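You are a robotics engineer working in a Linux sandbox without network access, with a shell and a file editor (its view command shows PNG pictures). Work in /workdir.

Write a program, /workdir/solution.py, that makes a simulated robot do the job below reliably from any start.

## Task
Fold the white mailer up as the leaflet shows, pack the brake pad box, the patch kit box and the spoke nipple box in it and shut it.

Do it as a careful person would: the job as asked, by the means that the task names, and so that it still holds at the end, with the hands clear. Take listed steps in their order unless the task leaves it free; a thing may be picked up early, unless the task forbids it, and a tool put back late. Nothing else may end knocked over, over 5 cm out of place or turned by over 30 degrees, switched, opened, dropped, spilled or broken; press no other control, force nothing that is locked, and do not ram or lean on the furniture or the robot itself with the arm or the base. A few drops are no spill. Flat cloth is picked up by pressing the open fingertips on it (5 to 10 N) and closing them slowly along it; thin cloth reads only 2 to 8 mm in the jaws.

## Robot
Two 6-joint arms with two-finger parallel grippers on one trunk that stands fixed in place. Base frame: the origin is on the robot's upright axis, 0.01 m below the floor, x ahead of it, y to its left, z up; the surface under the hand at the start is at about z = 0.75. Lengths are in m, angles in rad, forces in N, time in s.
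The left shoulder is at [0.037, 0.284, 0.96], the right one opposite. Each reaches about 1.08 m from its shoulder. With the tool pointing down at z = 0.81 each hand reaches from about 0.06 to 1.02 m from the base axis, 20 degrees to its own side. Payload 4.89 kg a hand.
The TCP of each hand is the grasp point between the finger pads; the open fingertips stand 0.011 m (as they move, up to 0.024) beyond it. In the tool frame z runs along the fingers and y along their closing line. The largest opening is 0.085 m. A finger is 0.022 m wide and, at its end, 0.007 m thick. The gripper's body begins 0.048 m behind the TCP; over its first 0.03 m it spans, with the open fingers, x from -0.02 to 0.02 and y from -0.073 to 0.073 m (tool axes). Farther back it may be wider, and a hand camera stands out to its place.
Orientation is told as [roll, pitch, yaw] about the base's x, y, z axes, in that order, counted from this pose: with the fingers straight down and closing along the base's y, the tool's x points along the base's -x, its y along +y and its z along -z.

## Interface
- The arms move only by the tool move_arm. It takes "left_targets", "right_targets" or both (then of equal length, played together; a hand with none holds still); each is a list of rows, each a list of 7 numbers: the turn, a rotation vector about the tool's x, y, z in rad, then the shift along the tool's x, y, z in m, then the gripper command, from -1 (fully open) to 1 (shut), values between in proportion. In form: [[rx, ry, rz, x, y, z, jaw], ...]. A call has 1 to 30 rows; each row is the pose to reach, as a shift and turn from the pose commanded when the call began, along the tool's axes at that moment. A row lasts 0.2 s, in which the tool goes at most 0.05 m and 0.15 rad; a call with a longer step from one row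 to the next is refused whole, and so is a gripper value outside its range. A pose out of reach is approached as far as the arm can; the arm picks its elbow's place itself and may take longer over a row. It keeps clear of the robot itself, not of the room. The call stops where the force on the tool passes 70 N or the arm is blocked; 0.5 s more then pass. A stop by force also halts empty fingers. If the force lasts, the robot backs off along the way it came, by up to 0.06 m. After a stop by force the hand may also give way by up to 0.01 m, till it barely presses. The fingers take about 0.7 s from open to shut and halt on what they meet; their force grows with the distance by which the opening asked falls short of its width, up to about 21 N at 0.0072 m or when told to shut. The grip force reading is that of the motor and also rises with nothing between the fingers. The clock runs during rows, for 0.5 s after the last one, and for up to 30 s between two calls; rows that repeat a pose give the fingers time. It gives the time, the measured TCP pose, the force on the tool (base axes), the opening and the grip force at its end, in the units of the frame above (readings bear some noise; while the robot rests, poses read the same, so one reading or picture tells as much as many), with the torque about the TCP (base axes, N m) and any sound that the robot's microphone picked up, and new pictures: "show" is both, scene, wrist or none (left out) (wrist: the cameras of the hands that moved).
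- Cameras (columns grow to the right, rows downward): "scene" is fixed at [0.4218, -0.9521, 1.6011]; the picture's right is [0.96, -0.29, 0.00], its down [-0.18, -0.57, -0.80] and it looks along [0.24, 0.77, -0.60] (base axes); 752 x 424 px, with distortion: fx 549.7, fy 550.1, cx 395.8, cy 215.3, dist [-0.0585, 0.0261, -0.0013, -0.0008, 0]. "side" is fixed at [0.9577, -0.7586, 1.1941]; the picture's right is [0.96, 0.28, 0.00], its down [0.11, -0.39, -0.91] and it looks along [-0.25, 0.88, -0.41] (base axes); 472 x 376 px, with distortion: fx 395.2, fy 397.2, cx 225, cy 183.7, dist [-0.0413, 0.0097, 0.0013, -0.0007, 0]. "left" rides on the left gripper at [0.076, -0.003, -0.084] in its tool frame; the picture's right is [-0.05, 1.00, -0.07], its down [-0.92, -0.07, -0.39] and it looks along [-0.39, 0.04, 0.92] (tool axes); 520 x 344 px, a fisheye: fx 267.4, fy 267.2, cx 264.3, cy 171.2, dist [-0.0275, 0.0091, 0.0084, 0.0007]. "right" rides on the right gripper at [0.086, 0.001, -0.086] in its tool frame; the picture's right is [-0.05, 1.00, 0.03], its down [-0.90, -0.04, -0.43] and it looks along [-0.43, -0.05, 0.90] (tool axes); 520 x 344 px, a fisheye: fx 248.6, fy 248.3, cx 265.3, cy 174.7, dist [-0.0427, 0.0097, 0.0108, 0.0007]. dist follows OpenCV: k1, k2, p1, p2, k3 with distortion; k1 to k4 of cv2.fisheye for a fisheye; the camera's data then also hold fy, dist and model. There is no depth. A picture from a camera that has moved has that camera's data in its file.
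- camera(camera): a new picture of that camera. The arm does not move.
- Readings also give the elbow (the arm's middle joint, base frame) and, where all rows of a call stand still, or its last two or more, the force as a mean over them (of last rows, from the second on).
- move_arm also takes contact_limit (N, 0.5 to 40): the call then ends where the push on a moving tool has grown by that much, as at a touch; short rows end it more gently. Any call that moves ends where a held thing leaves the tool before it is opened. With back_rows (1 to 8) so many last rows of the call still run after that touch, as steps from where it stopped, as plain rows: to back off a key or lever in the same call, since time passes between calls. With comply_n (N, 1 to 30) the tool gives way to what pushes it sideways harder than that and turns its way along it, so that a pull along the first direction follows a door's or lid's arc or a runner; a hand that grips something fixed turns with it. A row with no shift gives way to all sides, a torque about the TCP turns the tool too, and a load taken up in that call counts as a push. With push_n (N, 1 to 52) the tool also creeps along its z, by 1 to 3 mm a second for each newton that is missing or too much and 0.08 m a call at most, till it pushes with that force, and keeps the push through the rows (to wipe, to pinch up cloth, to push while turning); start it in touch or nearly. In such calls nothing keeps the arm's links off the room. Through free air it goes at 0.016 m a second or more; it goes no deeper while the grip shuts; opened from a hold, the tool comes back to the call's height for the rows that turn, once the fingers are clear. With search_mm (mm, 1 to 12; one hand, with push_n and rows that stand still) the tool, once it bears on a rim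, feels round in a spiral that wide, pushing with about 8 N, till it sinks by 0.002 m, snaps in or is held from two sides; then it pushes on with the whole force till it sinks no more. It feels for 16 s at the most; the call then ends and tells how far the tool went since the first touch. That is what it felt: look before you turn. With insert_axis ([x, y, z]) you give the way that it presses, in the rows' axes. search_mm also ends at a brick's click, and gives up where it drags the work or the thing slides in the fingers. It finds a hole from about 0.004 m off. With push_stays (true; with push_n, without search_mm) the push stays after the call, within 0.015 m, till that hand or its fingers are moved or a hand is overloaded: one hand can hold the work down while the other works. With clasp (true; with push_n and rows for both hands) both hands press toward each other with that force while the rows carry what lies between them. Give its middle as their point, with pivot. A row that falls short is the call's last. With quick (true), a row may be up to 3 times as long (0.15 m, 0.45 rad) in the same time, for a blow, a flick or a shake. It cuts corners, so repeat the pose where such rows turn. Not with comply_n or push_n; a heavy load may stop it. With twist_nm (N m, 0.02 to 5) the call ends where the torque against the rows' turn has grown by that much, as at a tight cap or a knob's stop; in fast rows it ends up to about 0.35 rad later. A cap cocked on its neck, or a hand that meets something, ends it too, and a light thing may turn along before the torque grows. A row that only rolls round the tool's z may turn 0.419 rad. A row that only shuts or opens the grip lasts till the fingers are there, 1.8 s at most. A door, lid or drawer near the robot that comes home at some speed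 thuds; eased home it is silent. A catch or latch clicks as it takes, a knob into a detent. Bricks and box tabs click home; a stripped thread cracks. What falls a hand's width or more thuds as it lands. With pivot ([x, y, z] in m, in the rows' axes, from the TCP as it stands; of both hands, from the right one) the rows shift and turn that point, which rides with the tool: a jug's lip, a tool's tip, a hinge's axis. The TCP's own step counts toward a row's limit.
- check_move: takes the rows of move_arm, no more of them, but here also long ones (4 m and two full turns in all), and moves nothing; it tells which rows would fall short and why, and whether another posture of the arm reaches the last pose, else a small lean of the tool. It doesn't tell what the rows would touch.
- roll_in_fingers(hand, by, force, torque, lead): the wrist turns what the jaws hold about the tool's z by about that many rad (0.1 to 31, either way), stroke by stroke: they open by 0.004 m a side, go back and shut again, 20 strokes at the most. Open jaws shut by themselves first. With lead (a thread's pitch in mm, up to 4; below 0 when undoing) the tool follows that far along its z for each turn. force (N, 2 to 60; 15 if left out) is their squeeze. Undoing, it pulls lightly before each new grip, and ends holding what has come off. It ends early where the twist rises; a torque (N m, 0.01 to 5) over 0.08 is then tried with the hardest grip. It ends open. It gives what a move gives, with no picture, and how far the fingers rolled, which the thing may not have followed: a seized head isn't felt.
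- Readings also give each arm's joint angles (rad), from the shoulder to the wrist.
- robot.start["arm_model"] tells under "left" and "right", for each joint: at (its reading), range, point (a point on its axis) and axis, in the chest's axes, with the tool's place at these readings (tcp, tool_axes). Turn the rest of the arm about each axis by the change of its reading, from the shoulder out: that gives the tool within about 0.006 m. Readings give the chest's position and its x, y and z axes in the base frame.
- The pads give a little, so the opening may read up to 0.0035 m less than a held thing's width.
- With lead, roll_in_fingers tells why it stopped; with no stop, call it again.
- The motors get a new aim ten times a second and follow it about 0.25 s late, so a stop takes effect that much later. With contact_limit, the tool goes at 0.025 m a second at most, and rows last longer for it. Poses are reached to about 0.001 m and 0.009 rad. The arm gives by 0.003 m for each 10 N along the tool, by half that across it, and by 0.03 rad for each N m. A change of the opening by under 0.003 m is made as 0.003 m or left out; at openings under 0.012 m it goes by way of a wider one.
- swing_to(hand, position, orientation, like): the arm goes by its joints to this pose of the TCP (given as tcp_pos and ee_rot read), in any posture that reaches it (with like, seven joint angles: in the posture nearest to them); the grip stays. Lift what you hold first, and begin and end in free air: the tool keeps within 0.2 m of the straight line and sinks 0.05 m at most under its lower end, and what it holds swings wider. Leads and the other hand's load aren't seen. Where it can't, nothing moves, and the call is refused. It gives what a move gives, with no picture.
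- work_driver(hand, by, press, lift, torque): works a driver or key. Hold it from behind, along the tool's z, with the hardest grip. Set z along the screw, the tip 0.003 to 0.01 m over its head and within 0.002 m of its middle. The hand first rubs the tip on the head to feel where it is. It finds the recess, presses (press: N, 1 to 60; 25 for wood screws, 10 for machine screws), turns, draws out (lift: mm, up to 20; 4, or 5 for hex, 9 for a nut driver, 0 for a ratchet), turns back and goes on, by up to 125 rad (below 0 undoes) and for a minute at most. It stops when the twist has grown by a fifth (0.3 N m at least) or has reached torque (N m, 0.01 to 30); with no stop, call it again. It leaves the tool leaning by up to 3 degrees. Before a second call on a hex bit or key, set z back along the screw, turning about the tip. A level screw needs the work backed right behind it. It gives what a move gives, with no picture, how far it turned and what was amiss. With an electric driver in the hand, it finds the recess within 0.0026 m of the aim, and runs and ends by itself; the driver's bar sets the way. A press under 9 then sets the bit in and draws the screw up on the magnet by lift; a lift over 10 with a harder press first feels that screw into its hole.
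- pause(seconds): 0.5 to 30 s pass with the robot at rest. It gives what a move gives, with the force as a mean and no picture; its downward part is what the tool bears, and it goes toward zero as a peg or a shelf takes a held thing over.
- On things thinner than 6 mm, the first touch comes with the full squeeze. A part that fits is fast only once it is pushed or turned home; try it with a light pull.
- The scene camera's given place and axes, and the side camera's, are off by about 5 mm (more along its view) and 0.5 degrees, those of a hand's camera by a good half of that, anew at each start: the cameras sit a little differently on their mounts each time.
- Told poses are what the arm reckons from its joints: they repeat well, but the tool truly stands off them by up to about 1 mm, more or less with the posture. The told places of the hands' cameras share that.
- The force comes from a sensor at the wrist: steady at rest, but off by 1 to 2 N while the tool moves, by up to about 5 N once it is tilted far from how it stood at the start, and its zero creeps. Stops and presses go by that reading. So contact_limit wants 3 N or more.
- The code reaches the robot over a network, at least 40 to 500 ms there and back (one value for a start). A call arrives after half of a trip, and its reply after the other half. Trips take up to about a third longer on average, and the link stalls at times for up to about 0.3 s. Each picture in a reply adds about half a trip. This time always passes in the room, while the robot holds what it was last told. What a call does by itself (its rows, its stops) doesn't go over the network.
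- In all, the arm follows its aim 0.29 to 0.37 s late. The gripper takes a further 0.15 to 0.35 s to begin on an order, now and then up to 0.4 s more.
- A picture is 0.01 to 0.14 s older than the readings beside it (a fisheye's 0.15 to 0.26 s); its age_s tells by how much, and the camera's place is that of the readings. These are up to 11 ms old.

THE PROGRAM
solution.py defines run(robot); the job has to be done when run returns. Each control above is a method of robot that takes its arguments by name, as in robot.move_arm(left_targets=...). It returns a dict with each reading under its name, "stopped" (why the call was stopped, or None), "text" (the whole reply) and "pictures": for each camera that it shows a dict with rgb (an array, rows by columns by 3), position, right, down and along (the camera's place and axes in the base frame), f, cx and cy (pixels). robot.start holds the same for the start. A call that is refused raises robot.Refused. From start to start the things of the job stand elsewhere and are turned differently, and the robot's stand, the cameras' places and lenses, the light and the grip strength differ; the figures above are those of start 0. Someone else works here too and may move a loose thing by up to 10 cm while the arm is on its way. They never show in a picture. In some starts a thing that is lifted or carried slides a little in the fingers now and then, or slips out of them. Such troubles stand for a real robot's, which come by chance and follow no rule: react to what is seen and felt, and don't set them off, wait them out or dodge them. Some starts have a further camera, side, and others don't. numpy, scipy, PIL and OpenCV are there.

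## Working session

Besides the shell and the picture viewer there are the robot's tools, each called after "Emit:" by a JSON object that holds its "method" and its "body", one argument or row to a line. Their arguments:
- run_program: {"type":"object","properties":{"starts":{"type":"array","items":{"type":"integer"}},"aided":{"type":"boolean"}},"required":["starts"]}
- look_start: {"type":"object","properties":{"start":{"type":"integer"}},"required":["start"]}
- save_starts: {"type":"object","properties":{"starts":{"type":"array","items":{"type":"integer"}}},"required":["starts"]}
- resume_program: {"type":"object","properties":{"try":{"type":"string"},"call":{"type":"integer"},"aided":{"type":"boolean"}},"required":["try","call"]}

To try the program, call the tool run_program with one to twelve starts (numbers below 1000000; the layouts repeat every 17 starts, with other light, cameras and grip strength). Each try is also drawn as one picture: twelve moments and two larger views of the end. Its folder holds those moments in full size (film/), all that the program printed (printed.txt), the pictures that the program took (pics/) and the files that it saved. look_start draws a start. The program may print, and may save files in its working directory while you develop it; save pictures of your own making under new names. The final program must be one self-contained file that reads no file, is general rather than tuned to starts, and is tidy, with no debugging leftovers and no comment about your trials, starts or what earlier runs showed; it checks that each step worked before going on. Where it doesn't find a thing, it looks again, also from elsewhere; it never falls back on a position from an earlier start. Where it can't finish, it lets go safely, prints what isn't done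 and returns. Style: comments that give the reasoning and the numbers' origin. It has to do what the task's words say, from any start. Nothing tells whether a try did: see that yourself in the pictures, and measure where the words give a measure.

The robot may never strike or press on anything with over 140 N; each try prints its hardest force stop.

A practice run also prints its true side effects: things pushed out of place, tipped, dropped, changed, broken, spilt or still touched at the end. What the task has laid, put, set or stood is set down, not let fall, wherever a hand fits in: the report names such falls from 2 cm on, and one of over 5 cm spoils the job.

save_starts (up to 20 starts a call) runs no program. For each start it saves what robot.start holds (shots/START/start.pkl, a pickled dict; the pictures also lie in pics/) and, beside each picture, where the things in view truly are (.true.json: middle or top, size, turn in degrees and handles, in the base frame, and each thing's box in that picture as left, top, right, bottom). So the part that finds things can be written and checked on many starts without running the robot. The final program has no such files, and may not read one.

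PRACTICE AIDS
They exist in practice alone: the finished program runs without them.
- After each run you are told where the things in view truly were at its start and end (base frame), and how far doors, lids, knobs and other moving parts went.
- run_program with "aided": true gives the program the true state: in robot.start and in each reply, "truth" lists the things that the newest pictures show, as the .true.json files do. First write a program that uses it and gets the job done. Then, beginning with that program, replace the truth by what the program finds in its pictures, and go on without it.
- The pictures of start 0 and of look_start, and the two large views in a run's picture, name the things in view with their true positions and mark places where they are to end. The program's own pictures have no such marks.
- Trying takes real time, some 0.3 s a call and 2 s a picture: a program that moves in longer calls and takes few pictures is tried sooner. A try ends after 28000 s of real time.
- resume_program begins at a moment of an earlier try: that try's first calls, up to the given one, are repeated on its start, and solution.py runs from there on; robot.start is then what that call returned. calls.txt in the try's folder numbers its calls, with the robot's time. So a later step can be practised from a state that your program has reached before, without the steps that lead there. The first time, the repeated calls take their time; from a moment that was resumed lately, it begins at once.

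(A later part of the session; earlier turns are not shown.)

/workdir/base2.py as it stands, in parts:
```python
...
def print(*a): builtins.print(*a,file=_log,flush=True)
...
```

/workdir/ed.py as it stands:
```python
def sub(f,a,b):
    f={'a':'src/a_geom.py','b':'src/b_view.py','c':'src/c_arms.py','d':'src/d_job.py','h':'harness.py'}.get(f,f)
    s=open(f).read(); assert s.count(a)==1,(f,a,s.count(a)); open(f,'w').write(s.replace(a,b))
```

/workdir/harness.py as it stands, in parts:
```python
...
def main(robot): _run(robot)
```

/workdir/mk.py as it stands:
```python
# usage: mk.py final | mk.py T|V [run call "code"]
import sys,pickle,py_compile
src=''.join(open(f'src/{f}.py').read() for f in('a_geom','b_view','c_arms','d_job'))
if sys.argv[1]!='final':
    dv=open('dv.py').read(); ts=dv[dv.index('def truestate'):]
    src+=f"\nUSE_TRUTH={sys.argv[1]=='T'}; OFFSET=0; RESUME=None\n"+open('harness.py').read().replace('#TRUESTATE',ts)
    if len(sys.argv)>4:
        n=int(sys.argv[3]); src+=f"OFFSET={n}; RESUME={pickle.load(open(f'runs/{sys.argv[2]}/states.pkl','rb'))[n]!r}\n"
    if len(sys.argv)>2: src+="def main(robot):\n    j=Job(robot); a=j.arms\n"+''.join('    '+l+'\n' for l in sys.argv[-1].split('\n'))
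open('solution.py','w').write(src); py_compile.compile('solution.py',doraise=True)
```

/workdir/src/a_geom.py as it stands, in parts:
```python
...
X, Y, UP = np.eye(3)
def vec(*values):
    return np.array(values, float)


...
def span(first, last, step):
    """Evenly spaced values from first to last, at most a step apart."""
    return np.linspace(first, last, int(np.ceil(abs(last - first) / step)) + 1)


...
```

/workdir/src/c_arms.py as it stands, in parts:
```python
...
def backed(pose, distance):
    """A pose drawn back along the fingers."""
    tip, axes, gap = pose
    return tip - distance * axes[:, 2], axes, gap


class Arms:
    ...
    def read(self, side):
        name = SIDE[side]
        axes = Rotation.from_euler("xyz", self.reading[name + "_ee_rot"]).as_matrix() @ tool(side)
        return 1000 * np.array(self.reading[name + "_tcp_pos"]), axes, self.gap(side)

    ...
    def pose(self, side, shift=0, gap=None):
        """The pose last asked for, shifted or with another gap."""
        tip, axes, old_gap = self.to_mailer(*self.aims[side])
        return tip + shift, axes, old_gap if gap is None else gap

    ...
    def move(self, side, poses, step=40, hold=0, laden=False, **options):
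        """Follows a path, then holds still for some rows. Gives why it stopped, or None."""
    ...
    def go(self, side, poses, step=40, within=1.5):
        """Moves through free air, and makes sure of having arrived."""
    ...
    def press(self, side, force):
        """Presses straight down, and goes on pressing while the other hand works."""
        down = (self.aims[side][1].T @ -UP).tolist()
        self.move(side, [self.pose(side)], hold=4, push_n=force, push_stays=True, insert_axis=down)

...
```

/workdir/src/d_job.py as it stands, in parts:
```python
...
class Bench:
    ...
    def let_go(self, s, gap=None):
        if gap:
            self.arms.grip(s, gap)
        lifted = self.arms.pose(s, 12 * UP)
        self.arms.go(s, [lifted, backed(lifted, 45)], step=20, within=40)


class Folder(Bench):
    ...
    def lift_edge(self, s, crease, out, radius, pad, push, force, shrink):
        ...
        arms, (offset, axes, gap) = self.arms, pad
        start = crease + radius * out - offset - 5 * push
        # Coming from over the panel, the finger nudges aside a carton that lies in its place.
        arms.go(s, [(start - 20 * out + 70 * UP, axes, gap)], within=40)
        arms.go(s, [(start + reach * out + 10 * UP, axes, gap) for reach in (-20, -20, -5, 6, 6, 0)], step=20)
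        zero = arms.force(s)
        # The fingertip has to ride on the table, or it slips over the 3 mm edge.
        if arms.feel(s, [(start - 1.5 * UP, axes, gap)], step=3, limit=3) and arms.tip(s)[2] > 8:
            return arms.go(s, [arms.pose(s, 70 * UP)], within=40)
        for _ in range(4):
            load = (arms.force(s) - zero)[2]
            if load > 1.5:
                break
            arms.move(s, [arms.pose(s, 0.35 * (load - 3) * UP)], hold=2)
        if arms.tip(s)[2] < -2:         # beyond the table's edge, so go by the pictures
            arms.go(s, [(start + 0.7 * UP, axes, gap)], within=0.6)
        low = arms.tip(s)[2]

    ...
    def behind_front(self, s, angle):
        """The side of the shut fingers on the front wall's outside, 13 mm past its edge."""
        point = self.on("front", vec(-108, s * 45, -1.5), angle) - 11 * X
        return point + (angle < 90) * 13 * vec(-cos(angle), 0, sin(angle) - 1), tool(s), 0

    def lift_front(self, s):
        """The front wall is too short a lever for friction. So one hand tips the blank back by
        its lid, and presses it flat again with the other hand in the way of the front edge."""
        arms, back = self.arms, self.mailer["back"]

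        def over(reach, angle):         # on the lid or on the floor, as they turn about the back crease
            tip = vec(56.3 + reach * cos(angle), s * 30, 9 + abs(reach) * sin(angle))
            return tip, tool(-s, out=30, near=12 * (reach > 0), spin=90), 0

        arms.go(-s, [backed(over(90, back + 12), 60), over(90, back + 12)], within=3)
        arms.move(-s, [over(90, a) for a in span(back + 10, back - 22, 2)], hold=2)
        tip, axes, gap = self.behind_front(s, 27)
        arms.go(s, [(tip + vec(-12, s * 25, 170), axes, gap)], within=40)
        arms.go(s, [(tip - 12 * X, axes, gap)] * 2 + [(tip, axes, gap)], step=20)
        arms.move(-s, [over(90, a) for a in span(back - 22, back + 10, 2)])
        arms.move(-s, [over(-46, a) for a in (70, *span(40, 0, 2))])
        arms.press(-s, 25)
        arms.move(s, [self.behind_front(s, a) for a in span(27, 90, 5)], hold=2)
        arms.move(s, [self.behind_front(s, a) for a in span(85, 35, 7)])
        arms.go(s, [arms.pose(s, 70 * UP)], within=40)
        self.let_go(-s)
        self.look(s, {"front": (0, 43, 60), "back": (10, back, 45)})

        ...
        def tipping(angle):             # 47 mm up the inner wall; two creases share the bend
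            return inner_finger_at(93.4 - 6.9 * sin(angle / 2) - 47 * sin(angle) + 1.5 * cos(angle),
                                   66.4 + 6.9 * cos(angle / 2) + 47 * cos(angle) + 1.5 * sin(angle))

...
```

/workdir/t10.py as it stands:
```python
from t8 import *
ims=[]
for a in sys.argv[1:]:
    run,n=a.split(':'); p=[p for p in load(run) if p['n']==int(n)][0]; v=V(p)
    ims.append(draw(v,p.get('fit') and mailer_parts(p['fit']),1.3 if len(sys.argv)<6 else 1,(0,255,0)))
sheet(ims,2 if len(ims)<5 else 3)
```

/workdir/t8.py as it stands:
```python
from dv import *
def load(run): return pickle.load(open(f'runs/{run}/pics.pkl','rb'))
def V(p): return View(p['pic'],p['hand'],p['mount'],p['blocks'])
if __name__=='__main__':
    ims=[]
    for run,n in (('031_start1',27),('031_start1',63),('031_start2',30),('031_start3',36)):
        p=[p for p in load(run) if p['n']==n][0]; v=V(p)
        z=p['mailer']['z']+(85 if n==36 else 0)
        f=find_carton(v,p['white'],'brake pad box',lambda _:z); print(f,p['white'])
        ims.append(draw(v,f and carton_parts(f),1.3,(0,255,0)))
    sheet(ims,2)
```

Emit:
{"method": "resume_program", "body": {
  "try": "048_start8",
  "call": 32,
  "aided": true
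}}

```text
start 8: the program crashed; ended at 290 s after 66 calls; force stops 0; side effects: none; picture: runs/049_start8/film.png
truly, at the start (base frame, m): white mailer middle [0.704, 0.06, 0.744], turned -99.0 degrees; brake pad box middle [0.871, 0.329, 0.751], turned -3.0 degrees; white mailer inside top [0.708, 0.059, 0.745], turned -99.0 degrees; patch kit box middle [0.562, -0.2, 0.75], turned -128.0 degrees; spoke nipple box middle [0.661, -0.278, 0.751], turned -135.0 degrees; white mailer left front ear middle [0.634, 0.187, 0.744], turned to -0.0 degrees (shut 90.0, open 0.0); white mailer front wall middle [0.616, 0.073, 0.744], turned to 0.0 degrees (shut 90.0, open 0.0); white mailer left outer wall middle [0.723, 0.185, 0.744], turned to -0.0 degrees (shut 90.0, open 0.0); white mailer left wall top middle [0.728, 0.22, 0.744], turned to 0.0 degrees (shut 90.0, open 0.0); white mailer left inner wall middle [0.733, 0.255, 0.744], turned to 0.0 degrees (shut 90.0, open 0.0); white mailer right inner wall middle [0.675, -0.135, 0.744], turned to 0.0 degrees (shut 90.0, open 0.0); white mailer right wall top middle [0.68, -0.1, 0.744], turned to 0.0 degrees (shut 90.0, open 0.0); white mailer right front ear middle [0.6, -0.041, 0.744], turned to -0.0 degrees (shut 90.0, open 0.0); white mailer right outer wall middle [0.685, -0.065, 0.744], turned to -0.0 degrees (shut 90.0, open 0.0); white mailer left back ear middle [0.808, 0.161, 0.744], turned to 0.0 degrees (shut 90.0, open 0.0); white mailer right back ear middle [0.774, -0.067, 0.744], turned to 0.0 degrees (shut 90.0, open 0.0)
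truly, at the end (base frame, m): white mailer middle [0.71, 0.052, 0.744], turned -103.0 degrees; brake pad box middle [0.871, 0.329, 0.751], turned -3.0 degrees; white mailer inside top [0.714, 0.052, 0.745], turned -103.0 degrees; patch kit box middle [0.562, -0.2, 0.75], turned -128.0 degrees; spoke nipple box middle [0.661, -0.278, 0.751], turned -135.0 degrees; white mailer back wall middle [0.792, 0.034, 0.761], turned to 31.9 degrees (shut 90.0, open 0.0); white mailer front wall middle [0.623, 0.072, 0.744], turned to 0.0 degrees (shut 90.0, open 0.0); white mailer right outer wall middle [0.682, -0.07, 0.744], turned to 0.6 degrees (shut 90.0, open 0.0); white mailer right back ear middle [0.766, -0.078, 0.76], turned to 0.0 degrees (shut 90.0, open 0.0); white mailer left outer wall middle [0.737, 0.175, 0.744], turned to 0.6 degrees (shut 90.0, open 0.0); white mailer left back ear middle [0.816, 0.147, 0.76], turned to 0.0 degrees (shut 90.0, open 0.0); white mailer lid middle [0.864, 0.018, 0.808], turned to 0.3 degrees (shut 90.0, open 0.0); white mailer right front ear middle [0.599, -0.041, 0.744], turned to 0.0 degrees (shut 90.0, open 0.0); white mailer left front ear middle [0.649, 0.184, 0.744], turned to 0.0 degrees (shut 90.0, open 0.0); white mailer right wall top middle [0.674, -0.105, 0.745], turned to -0.0 degrees (shut 90.0, open 0.0); white mailer left wall top middle [0.745, 0.21, 0.745], turned to -0.0 degrees (shut 90.0, open 0.0)
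truly, parts that move: white mailer left front ear turns from 90 (shut) to 0 (open) degrees: -0 at the start, -0 to -0 on the way, 0 at the end; white mailer front wall turns from 90 (shut) to 0 (open) degrees: 0 at the start, 0 to 11.2 on the way, 0 at the end; white mailer left outer wall turns from 90 (shut) to 0 (open) degrees: -0 at the start, -0 to 1.5 on the way, 0.6 at the end; white mailer left wall top turns from 90 (shut) to 0 (open) degrees: 0 at the start, 0 to 0 on the way, -0 at the end; white mailer left inner wall turns from 90 (shut) to 0 (open) degrees: 0 at the start, 0 to 0 on the way, -0 at the end; white mailer right inner wall turns from 90 (shut) to 0 (open) degrees: 0 at the start, 0 to 0 on the way, 0 at the end; white mailer right wall top turns from 90 (shut) to 0 (open) degrees: 0 at the start, 0 to 0 on the way, -0 at the end; white mailer right front ear turns from 90 (shut) to 0 (open) degrees: -0 at the start, -0 to -0 on the way, 0 at the end
Traceback (most recent call last):
  File "solution.py", line 1521, in run
    try: main(SPY)
         ~~~~^^^^^
  File "solution.py", line 1527, in main
    j.raise_walls()
    ~~~~~~~~~~~~~^^
  File "solution.py", line 933, in raise_walls
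    insist("lifting the front wall", lambda _: self.lift_front(s), lambda: self.mailer["front"] > 25)
    ~~~~~~^^^^^^^^^^^^^^^^^^^^^^^^^^^^^^^^^^^^^^^^^^^^^^^^^^^^^^^^^^^^^^^^^^^^^^^^^^^^^^^^^^^^^^^^^^^
  File "solution.py", line 618, in insist
    raise GiveUp(what + " didn't work")
<run_path>.GiveUp: lifting the front wall didn't work
```

```bash
cd /workdir && ./lg 049_start8 0 | head -42
```

```text
[34] lift_front:873 r[119.6 30.4 72. ] F[0.2 -1.3 -0.1] g0.0/57 B=33 
[35] lift_front:874 r[144.9 29.8 25.5] F[0. -0.3 0.3] g0.0/57 white=[11 -1 34]0/33 
[36] lift_front:876 l[-137.8 69.8 186.6] F[-0.4 -0.1 0.2] g0.0/53 
[37] lift_front:877 l[-124.8 45.1 16. ] F[-0.6 -0.1 0.5] g0.0/52 
[38] lift_front:878 r[122.5 29.4 69.6] F[0.6 -0.5 -0.5] g0.0/57 
[39] lift_front:879 r[12. 29.8 14.1] F[1.4 0.4 8.8] g0.0/61 F=11 lO=2 white=[3 0 8]-1/6 
[40] lift_front:880 r[12.8 29.9 8.5] F[-0.8 -1.2 25.1] g0.0/61 F=0 white=[4 0 2]-2/0 
[41] lift_front:881 l[-69.3 45.5 54.2] F[-0.2 -0.1 0.2] g0.0/52 
[42] lift_front:882 l[-121.6 45.1 25.5] F[-0.1 -0.3 0.4] g0.0/53 
[43] lift_front:883 l[-122.1 44.9 94.4] F[-0.1 0.2 -0.1] g0.0/53 
[44] let_go:783 r[11. 7.5 45.6] F[1.2 -0.9 -1.4] g0.0/56 lO=0 white=[3 -2 2]-2/0 
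 LOOK 46 lift_front:885 0s q0.49 F=-0 B=32 d[1.4 -1.1 -1.2] ERR[-0.8 1.4 0.1] 
[47] lift_front:873 r[120.7 30.1 70.9] F[-0.3 -0.1 -0.4] g0.0/57 
[48] lift_front:874 r[144.7 30.7 25.2] F[-0.3 0. -0.8] g0.0/57 white=[11 -2 33]-0/33 
[49] lift_front:876 l[-138.9 69.5 187.6] F[-0. 0.3 0.2] g0.0/56 
[50] lift_front:877 l[-125.4 45.3 16.6] F[-1.2 -0.2 0.2] g0.0/56 
[51] lift_front:878 r[122.3 30.4 69.4] F[0.9 -1. -0.5] g0.0/57 
[52] lift_front:879 r[12. 30. 13.7] F[2.4 -0.9 6.8] g0.0/61 F=10 white=[3 -1 7]-0/5 
[53] lift_front:880 r[12.1 30.2 8.6] F[-0.5 -1.7 24.3] g0.0/61 F=0 white=[3 -1 2]-0/0 
[54] lift_front:881 l[-69.9 45. 53.4] F[-0.5 0. -0.2] g0.0/57 
[55] lift_front:882 l[-121.9 44.4 25.1] F[-0.1 -0.4 0. ] g0.0/57 
[56] lift_front:883 l[-122.2 45.1 95.1] F[-0.5 -0.2 -0.1] g0.0/57 
[57] let_go:783 r[10.5 7.6 45.8] F[0.2 -0.6 0. ] g0.0/57 
 LOOK 59 lift_front:885 0s q0.49 F=-0 B=32 d[1.3 -1.5 -0.8] ERR[-0.8 1.2 0.1] 
[60] lift_front:873 r[121.1 30.2 71.8] F[0.3 -0.7 -0.3] g0.0/57 
[61] lift_front:874 r[144.5 29.8 25.3] F[-0.3 -0.8 0.1] g0.0/56 white=[11 -1 33]0/33 
[62] lift_front:876 l[-138.1 70.2 184.8] F[-0. 0.1 -0.1] g0.0/53 
[63] lift_front:877 l[-126.4 44.5 16.7] F[-0.8 -0.5 0.1] g0.0/53 
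[64] lift_front:878 r[122.8 30.3 69.3] F[0.4 -1. -0.9] g0.0/56 
[65] lift_front:879 r[11.5 30.1 13.1] F[2.5 -0.7 6.5] g0.0/61 F=9 white=[3 0 7]-1/5 
[66] lift_front:880 r[11.6 29.9 8.6] F[-2.6 -5.3 24.2] g0.0/61 F=0 white=[3 -1 2]-1/0 
[67] lift_front:881 l[-69.2 45.2 53.9] F[-0.8 -0.2 0.1] g0.0/52 
[68] lift_front:882 l[-121.5 45. 25.1] F[-0.2 -0.5 0.4] g0.0/53 
[69] lift_front:883 l[-121. 44.6 94.6] F[-0.1 -0.4 -0.6] g0.0/52 
[70] let_go:783 r[9.7 7.6 46.3] F[0.9 -0.5 -0.6] g0.0/57 
 LOOK 72 lift_front:885 0s q0.49 F=-1 B=32 d[1.3 -1.1 -0.7] ERR[-0.7 1. 0.1] 
[73] lift_front:873 r[121.1 29.5 70.8] F[0. -0.7 0.1] g0.0/56 
[74] lift_front:874 r[144.7 30.8 25.3] F[0.6 -0.8 -0.5] g0.0/57 white=[11 -1 33]0/33 
[75] lift_front:876 l[-138.3 70.4 186.6] F[-0.2 -0.2 0.2] g0.0/53 
[76] lift_front:877 l[-126. 45.5 15.7] F[-0.4 -0.6 -0.1] g0.0/53 
[77] lift_front:878 r[123.5 30.6 69.7] F[0.2 0. -0.2] g0.0/57 
[78] lift_front:879 r[11.9 30.6 14. ] F[1.6 -1.1 6.7] g0.0/60 F=9 white=[3 0 8]-1/6 
```

```bash
cd /workdir && cat > e1.py <<'EOF'
from ed import sub
s=open('src/d_job.py').read()
a=s.index("        arms.go(-s, [backed(over(90, back + 12), 60)")
b=s.index("        arms.go(s, [arms.pose(s, 70 * UP)], within=40)\n        self.let_go(-s)")
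new='''        tipping = [over(90, a) for a in span(back + 12, 6, 2)]
        arms.go(-s, [backed(tipping[0], 60), tipping[0]], within=3)
        arms.move(-s, tipping, hold=2)
        raising = [self.behind_front(s, a) for a in span(back + 18, 90, 5)]
        tip, axes, gap = raising[0]
        arms.go(s, [(tip + vec(-25, s * 25, 150), axes, gap)], within=40)
        arms.go(s, [(tip + vec(x, 0, 20), axes, gap) for x in (-25, -25, 0)], step=20)
        # The edge slides down by nearly a pad's length, so halfway the finger follows it.
        arms.move(-s, tipping[::-2] + [over(-46, a) for a in (70, *span(back + 8, 11, 2))])
        arms.move(s, raising[:1], step=5)
        arms.move(-s, [over(-46, a) for a in span(11, 0, 2)])
        arms.press(-s, 25)
        arms.move(s, raising, hold=2)
        arms.move(s, [self.behind_front(s, a) for a in span(85, 35, 7)])
'''
open('src/d_job.py','w').write(s[:a]+new+s[b:])
sub('h',"    try: main(SPY)\n","    try: main(SPY)\n    except GiveUp as e: print('GIVEUP',e)\n")
EOF
python3 e1.py; python3 mk.py T 048_start8 32 "j.lift_front(1)"
```

```text
(no output)
```

Emit:
{"method": "resume_program", "body": {
  "try": "048_start8",
  "call": 32,
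  "aided": true
}}

```text
start 8: the program ran to its end; ended at 121 s after 14 calls; force stops 0; side effects: none; picture: runs/050_start8/film.png
truly, at the start (base frame, m): white mailer middle [0.704, 0.06, 0.744], turned -99.0 degrees; brake pad box middle [0.871, 0.329, 0.751], turned -3.0 degrees; white mailer inside top [0.708, 0.059, 0.745], turned -99.0 degrees; patch kit box middle [0.562, -0.2, 0.75], turned -128.0 degrees; spoke nipple box middle [0.661, -0.278, 0.751], turned -135.0 degrees; white mailer left front ear middle [0.634, 0.187, 0.744], turned to -0.0 degrees (shut 90.0, open 0.0); white mailer front wall middle [0.616, 0.073, 0.744], turned to 0.0 degrees (shut 90.0, open 0.0); white mailer left outer wall middle [0.723, 0.185, 0.744], turned to -0.0 degrees (shut 90.0, open 0.0); white mailer left wall top middle [0.728, 0.22, 0.744], turned to 0.0 degrees (shut 90.0, open 0.0); white mailer left inner wall middle [0.733, 0.255, 0.744], turned to 0.0 degrees (shut 90.0, open 0.0); white mailer right inner wall middle [0.675, -0.135, 0.744], turned to 0.0 degrees (shut 90.0, open 0.0); white mailer right wall top middle [0.68, -0.1, 0.744], turned to 0.0 degrees (shut 90.0, open 0.0); white mailer right front ear middle [0.6, -0.041, 0.744], turned to -0.0 degrees (shut 90.0, open 0.0); white mailer right outer wall middle [0.685, -0.065, 0.744], turned to -0.0 degrees (shut 90.0, open 0.0); white mailer left back ear middle [0.808, 0.161, 0.744], turned to 0.0 degrees (shut 90.0, open 0.0); white mailer right back ear middle [0.774, -0.067, 0.744], turned to 0.0 degrees (shut 90.0, open 0.0)
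truly, at the end (base frame, m): white mailer middle [0.712, 0.054, 0.744], turned -99.0 degrees; brake pad box middle [0.871, 0.329, 0.751], turned -3.0 degrees; white mailer inside top [0.716, 0.054, 0.745], turned -99.0 degrees; patch kit box middle [0.562, -0.2, 0.75], turned -128.0 degrees; spoke nipple box middle [0.661, -0.278, 0.751], turned -135.0 degrees; white mailer front wall middle [0.631, 0.068, 0.764], turned to 38.5 degrees (shut 90.0, open 0.0); white mailer back wall middle [0.795, 0.041, 0.761], turned to 31.9 degrees (shut 90.0, open 0.0); white mailer right outer wall middle [0.691, -0.07, 0.744], turned to 0.3 degrees (shut 90.0, open 0.0); white mailer left outer wall middle [0.733, 0.179, 0.744], turned to 0.4 degrees (shut 90.0, open 0.0); white mailer right front ear middle [0.613, -0.046, 0.763], turned to 0.0 degrees (shut 90.0, open 0.0); white mailer right back ear middle [0.775, -0.073, 0.76], turned to 0.0 degrees (shut 90.0, open 0.0); white mailer left front ear middle [0.651, 0.181, 0.763], turned to 0.0 degrees (shut 90.0, open 0.0); white mailer left back ear middle [0.813, 0.154, 0.76], turned to 0.0 degrees (shut 90.0, open 0.0); white mailer lid middle [0.868, 0.028, 0.808], turned to 0.1 degrees (shut 90.0, open 0.0); white mailer right wall top middle [0.686, -0.105, 0.744], turned to -0.0 degrees (shut 90.0, open 0.0); white mailer left wall top middle [0.739, 0.214, 0.744], turned to -0.0 degrees (shut 90.0, open 0.0)
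truly, parts that move: white mailer left front ear turns from 90 (shut) to 0 (open) degrees: -0 at the start, -0 to -0 on the way, 0 at the end; white mailer front wall turns from 90 (shut) to 0 (open) degrees: 0 at the start, 0 to 77.9 on the way, 38.5 at the end; white mailer left outer wall turns from 90 (shut) to 0 (open) degrees: -0 at the start, -0 to 2.5 on the way, 0.4 at the end; white mailer left wall top turns from 90 (shut) to 0 (open) degrees: 0 at the start, 0 to 0 on the way, -0 at the end; white mailer left inner wall turns from 90 (shut) to 0 (open) degrees: 0 at the start, 0 to 0 on the way, -0 at the end; white mailer right inner wall turns from 90 (shut) to 0 (open) degrees: 0 at the start, 0 to 0 on the way, 0 at the end; white mailer right wall top turns from 90 (shut) to 0 (open) degrees: 0 at the start, 0 to 0 on the way, -0 at the end; white mailer right front ear turns from 90 (shut) to 0 (open) degrees: -0 at the start, -0 to -0 on the way, 0 at the end
```

```bash
cd /workdir && ./lg 050_start8 0 | head -42; python3 t10.py 048_start3:78; ./lg 048_start7 290 298; ./lg 048_start6 0 999 | grep -E "shove|SPOT.*patch" | cut -c1-150
```

```text
[33] lift_front:874 r[119.5 30.5 72.3] F[0. -0.9 -0.1] g0.0/56 B=33 
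[34] lift_front:875 r[146.2 29.8 18.4] F[0.2 -0.6 0.5] g0.0/57 white=[11 -1 33]0/33 
[35] lift_front:878 l[-134.5 69.8 187.5] F[0.3 0. 0.1] g0.0/53 
[36] lift_front:879 l[-109.1 46.1 57.3] F[-0.7 -0. 0.7] g0.0/52 
[37] lift_front:881 r[13.4 29.9 22.8] F[3.5 -1.9 11.5] g0.0/58 F=26 lO=2 white=[4 -1 19]-1/17 
[38] lift_front:882 l[-110.2 44.6 37.6] F[-4.6 0.5 0.1] g0.0/62 white=[9 -2 12]-1/10 
[39] lift_front:883 r[11.6 29.9 13. ] F[3. -0.5 8.1] g0.0/61 F=33 white=[9 -2 6]-1/4 
[40] lift_front:884 r[12.4 30.1 8.8] F[-2.1 -3. 25. ] g0.0/60 F=36 white=[10 -2 2]-1/0 
[41] lift_front:885 l[-69.9 44.2 53.9] F[-3.9 -0.4 1.8] g0.0/61 F=78 lO=0 white=[12 -3 2]-2/0 
[42] lift_front:886 l[-121.4 44.1 25.2] F[-0.2 -0.4 0.3] g0.0/52 F=39 
[43] lift_front:887 l[-121.7 44. 95. ] F[-0.2 -0.1 -0.2] g0.0/52 
[44] let_go:783 r[10.5 7.6 46.4] F[0.9 -0.4 0.3] g0.0/57 white=[9 -4 2]-1/0 
 LOOK 46 lift_front:889 0s q0.48 F=39 B=32 d[8.2 -4. -1. ] ERR[-0.4 1. 0. ] 
[292] pick:1146 r[-141.5 -315.1 33.6] F[-0.9 0.8 -0.5] g59.2/0 patch=[-102 -388 8]-82/0 
 SPOT 293 patch [-104.7 -385.8 -82.1 68.9 44.3] ERR[-2.6 2.6 -0.2 -6.1 -0.7] VISIONOFF
[295] release:1185 r[-141.4 -315.4 33.6] F[-0.8 0.1 -0.5] g66.5/0 
[296] release:1187 r[-141.6 -315.4 97.6] F[-0.6 0.4 -0.9] g66.5/0 
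 SPOT 297 patch [-105.3 -381.7 -81.9 59.7 44.5] ERR[-3.1 6.8 -0.1 -15.3 -0.5] VISIONOFF
 SPOT 150 patch NONE true [67.3 -363.5 -65.8]
 SPOT 154 patch [68. -363.3 -66.4 70.1 41.7] ERR[0.7 0. -0.6 -0.9 -0.3]
[308] shove:1194 l[3. 42.9 27.4] F[0.2 0. 0.3] g0.0/73 
[309] shove:1195 l[3.4 42.5 20.8] F[-1.5 0.5 3.9] g0.0/72 TOUCH
[310] shove:1196 l[2.8 44.5 20.6] F[0.5 -0.5 1.3] g0.0/72 
[311] shove:1197 l[2.8 45.8 130.5] F[-0. 0.1 -0.2] g84.9/0 brake=[2 49 11]2/0 
 SPOT 320 patch [-36.1 -304.3 -81.7 69.9 41.6] ERR[0.3 -0. -0.6 -1.1 -0.4]
 SPOT 323 patch [-36.1 -304.1 -81.6 70.1 41.7] ERR[0.3 0.2 -0.5 -0.9 -0.3]
 SPOT 341 patch [5.4 -50.7 -0.3 70.1 41.7] ERR[0.8 -0.2 -0.3 -0.9 -0.3]
```

```bash
cd /workdir && wc -l src/*.py && cat mk.py && cat ed.py
```

```text
  140 src/a_geom.py
  292 src/b_view.py
  176 src/c_arms.py
  821 src/d_job.py
 1429 total
# usage: mk.py final | mk.py T|V [run call "code"]
import sys,pickle,py_compile
src=''.join(open(f'src/{f}.py').read() for f in('a_geom','b_view','c_arms','d_job'))
if sys.argv[1]!='final':
    dv=open('dv.py').read(); ts=dv[dv.index('def truestate'):]
    src+=f"\nUSE_TRUTH={sys.argv[1]=='T'}; OFFSET=0; RESUME=None\n"+open('harness.py').read().replace('#TRUESTATE',ts)
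    if len(sys.argv)>4:
        n=int(sys.argv[3]); src+=f"OFFSET={n}; RESUME={pickle.load(open(f'runs/{sys.argv[2]}/states.pkl','rb'))[n]!r}\n"
    if len(sys.argv)>2: src+="def main(robot):\n    j=Job(robot); a=j.arms\n"+''.join('    '+l+'\n' for l in sys.argv[-1].split('\n'))
open('solution.py','w').write(src); py_compile.compile('solution.py',doraise=True)
def sub(f,a,b):
    f={'a':'src/a_geom.py','b':'src/b_view.py','c':'src/c_arms.py','d':'src/d_job.py','h':'harness.py'}.get(f,f)
    s=open(f).read(); assert s.count(a)==1,(f,a,s.count(a)); open(f,'w').write(s.replace(a,b))
```

```bash
cd /workdir && cat src/a_geom.py
```

```text
import re
from functools import partial
from itertools import product

import cv2
import numpy as np
from scipy.spatial.transform import Rotation

LEFT, RIGHT = 1, -1             # a side is also the sign of its y
BACK, FRONT = 1, -1             # an end is also the sign of its x
SIDE = {LEFT: "left", RIGHT: "right"}
END = {BACK: "back", FRONT: "front"}
X, Y, UP = np.eye(3)


def vec(*values):
    return np.array(values, float)


def sin(angle):
    return np.sin(np.radians(angle))


def cos(angle):
    return np.cos(np.radians(angle))


def about(axis, angle):
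    """The matrix that turns by this angle about a unit axis."""
    return cv2.Rodrigues(np.radians(angle) * np.asarray(axis, float))[0]


def span(first, last, step):
    """Evenly spaced values from first to last, at most a step apart."""
    return np.linspace(first, last, int(np.ceil(abs(last - first) / step)) + 1)


# ---------------------------------------------------------------- shapes

class Slab:
    """A convex outline with a thickness, and points along its edges."""

    def __init__(self, outline, thickness, step):
        corners = np.array([(x, y, 0) for x, y in outline], float)
        points, tangents = [], []
        normals, limits = [UP, -UP], [thickness / 2] * 2
        for a, b in zip(corners, np.roll(corners, -1, axis=0)):
            length = np.linalg.norm(b - a)
            count = int(round(length / step))
            for i, face in product(range(count), (1, -1)):
                points.append(a + (b - a) * (i + 0.5) / count + face * thickness / 2 * UP)
                tangents.append((b - a) / length)
            normal = np.cross(b - a, UP) / length
            normals.append(normal * np.sign(normal @ (a - corners.mean(0))))
            limits.append(normals[-1] @ a)
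        self.points, self.tangents = np.array(points), np.array(tangents)
        # The solid is a shade smaller than its edges, so it can't hide those that face us.
        self.normals, self.limits = np.array(normals), np.array(limits) - thickness / 50

    def hides(self, eye, points):
        """Which of the points lie behind the slab, all in the slab's own frame."""
        rate = (points - eye) @ self.normals.T + 1e-12
        crossing = (self.limits - self.normals @ eye) / rate
        enters = np.where(rate < 0, crossing, 0).max(1)
        leaves = np.where(rate > 0, crossing, 1).min(1)
        return enters < leaves


def blank_panels():
    """The blank as {name: (parent, point of the crease, way out from it, slab)}.

    The sizes are those of the die cut, measured in rectified pictures. The origin is the
    floor's middle, x runs toward the lid, and creases lie halfway through the 3 mm board.
    """
    def rectangle(x0, x1, y0, y1):
        return [(x0, y0), (x1, y0), (x1, y1), (x0, y1)]

    flap_half = [(230.9, 77), (270, 77), (284, 71), (290, 57)]
    rows = [("floor", None, 0, X, rectangle(-56.3, 56.3, -93.4, 93.4)),
            ("front", "floor", 56.3, -X, rectangle(-121, -56.3, -90, 90)),
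            ("back", "floor", 56.3, X, rectangle(56.3, 121.4, -90, 90)),
            ("lid", "back", 121.4, X, rectangle(121.4, 230.9, -82.1, 82.1)),
            ("flap", "lid", 230.9, X, flap_half + [(x, -y) for x, y in flap_half[::-1]])]
    ear = [(60, 90), (60, 142), (103, 142), (117.5, 118), (118.8, 90)]
    wing = [(123.8, 82.1), (126, 92), (131.5, 104), (140.5, 116), (154, 128), (170, 138),
            (205, 138), (224, 82.1)]
    for s, side in SIDE.items():
        for name, parent, crease, outline in (
                ("front ear", "front", 90, [(-x, y) for x, y in ear]),
                ("back ear", "back", 90, ear),
                ("wing", "lid", 82.1, wing),
                ("outer", "floor", 93.4, rectangle(-58, 58, 93.4, 158.3)),
                ("top", side + " outer", 158.3, rectangle(-53.5, 53.5, 158.3, 165.1)),
                ("inner", side + " top", 165.1,
                 [(-53.5, 165.1), (53.5, 165.1), (51, 227.8), (-51, 227.8)])):
            rows.append((f"{side} {name}", parent, crease, s * Y,
                         [(x, s * y) for x, y in outline]))
    return {name: (parent, crease * out, out, Slab(outline, 3, 8))
            for name, parent, crease, out, outline in rows}


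PANELS = blank_panels()
CUBE = Slab([(-0.5, -0.5), (0.5, -0.5), (0.5, 0.5), (-0.5, 0.5)], 1, 0.1)


def mailer_parts(state):
    """The mailer as {name: (slab, axes, origin)} in the base frame.

    The state holds x, y and yaw of the floor, z of the table, and for each other panel
    the angle by which it is folded against its parent.
    """
    parts = {}
    for name, (parent, crease, out, slab) in PANELS.items():
        if parent is None:
            axes, origin = about(UP, state["yaw"]), vec(state["x"], state["y"], state["z"] + 1.5)
        else:
            _, base_axes, base_origin = parts[parent]
            axes = base_axes @ about((out[1], -out[0], 0), state[name])
            origin = base_origin + (base_axes - axes) @ crease
        parts[name] = slab, axes, origin
    return parts


def telling(parts):
    """Which edge points show as true edges: a crease that lies flat is only a soft band."""
    marks = {name: np.ones(len(slab.points), bool) for name, (slab, _, _) in parts.items()}
    for name, (parent, crease, out, _) in PANELS.items():
        if name in parts and parent in parts and parts[name][1][:, 2] @ parts[parent][1][:, 2] > 0.9:
            for panel in (name, parent):
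                marks[panel] &= np.abs((parts[panel][0].points - crease) @ out) > 0.1
    return np.hstack(list(marks.values()))


def edges_of(parts):
    """Points on the parts' edges, and for each a second one 1 mm along its edge."""
    points = np.vstack([slab.points @ axes.T + origin for slab, axes, origin in parts.values()])
    ways = np.vstack([slab.tangents @ axes.T for slab, axes, _ in parts.values()])
    return points, points + ways / np.linalg.norm(ways, axis=1, keepdims=True)
```

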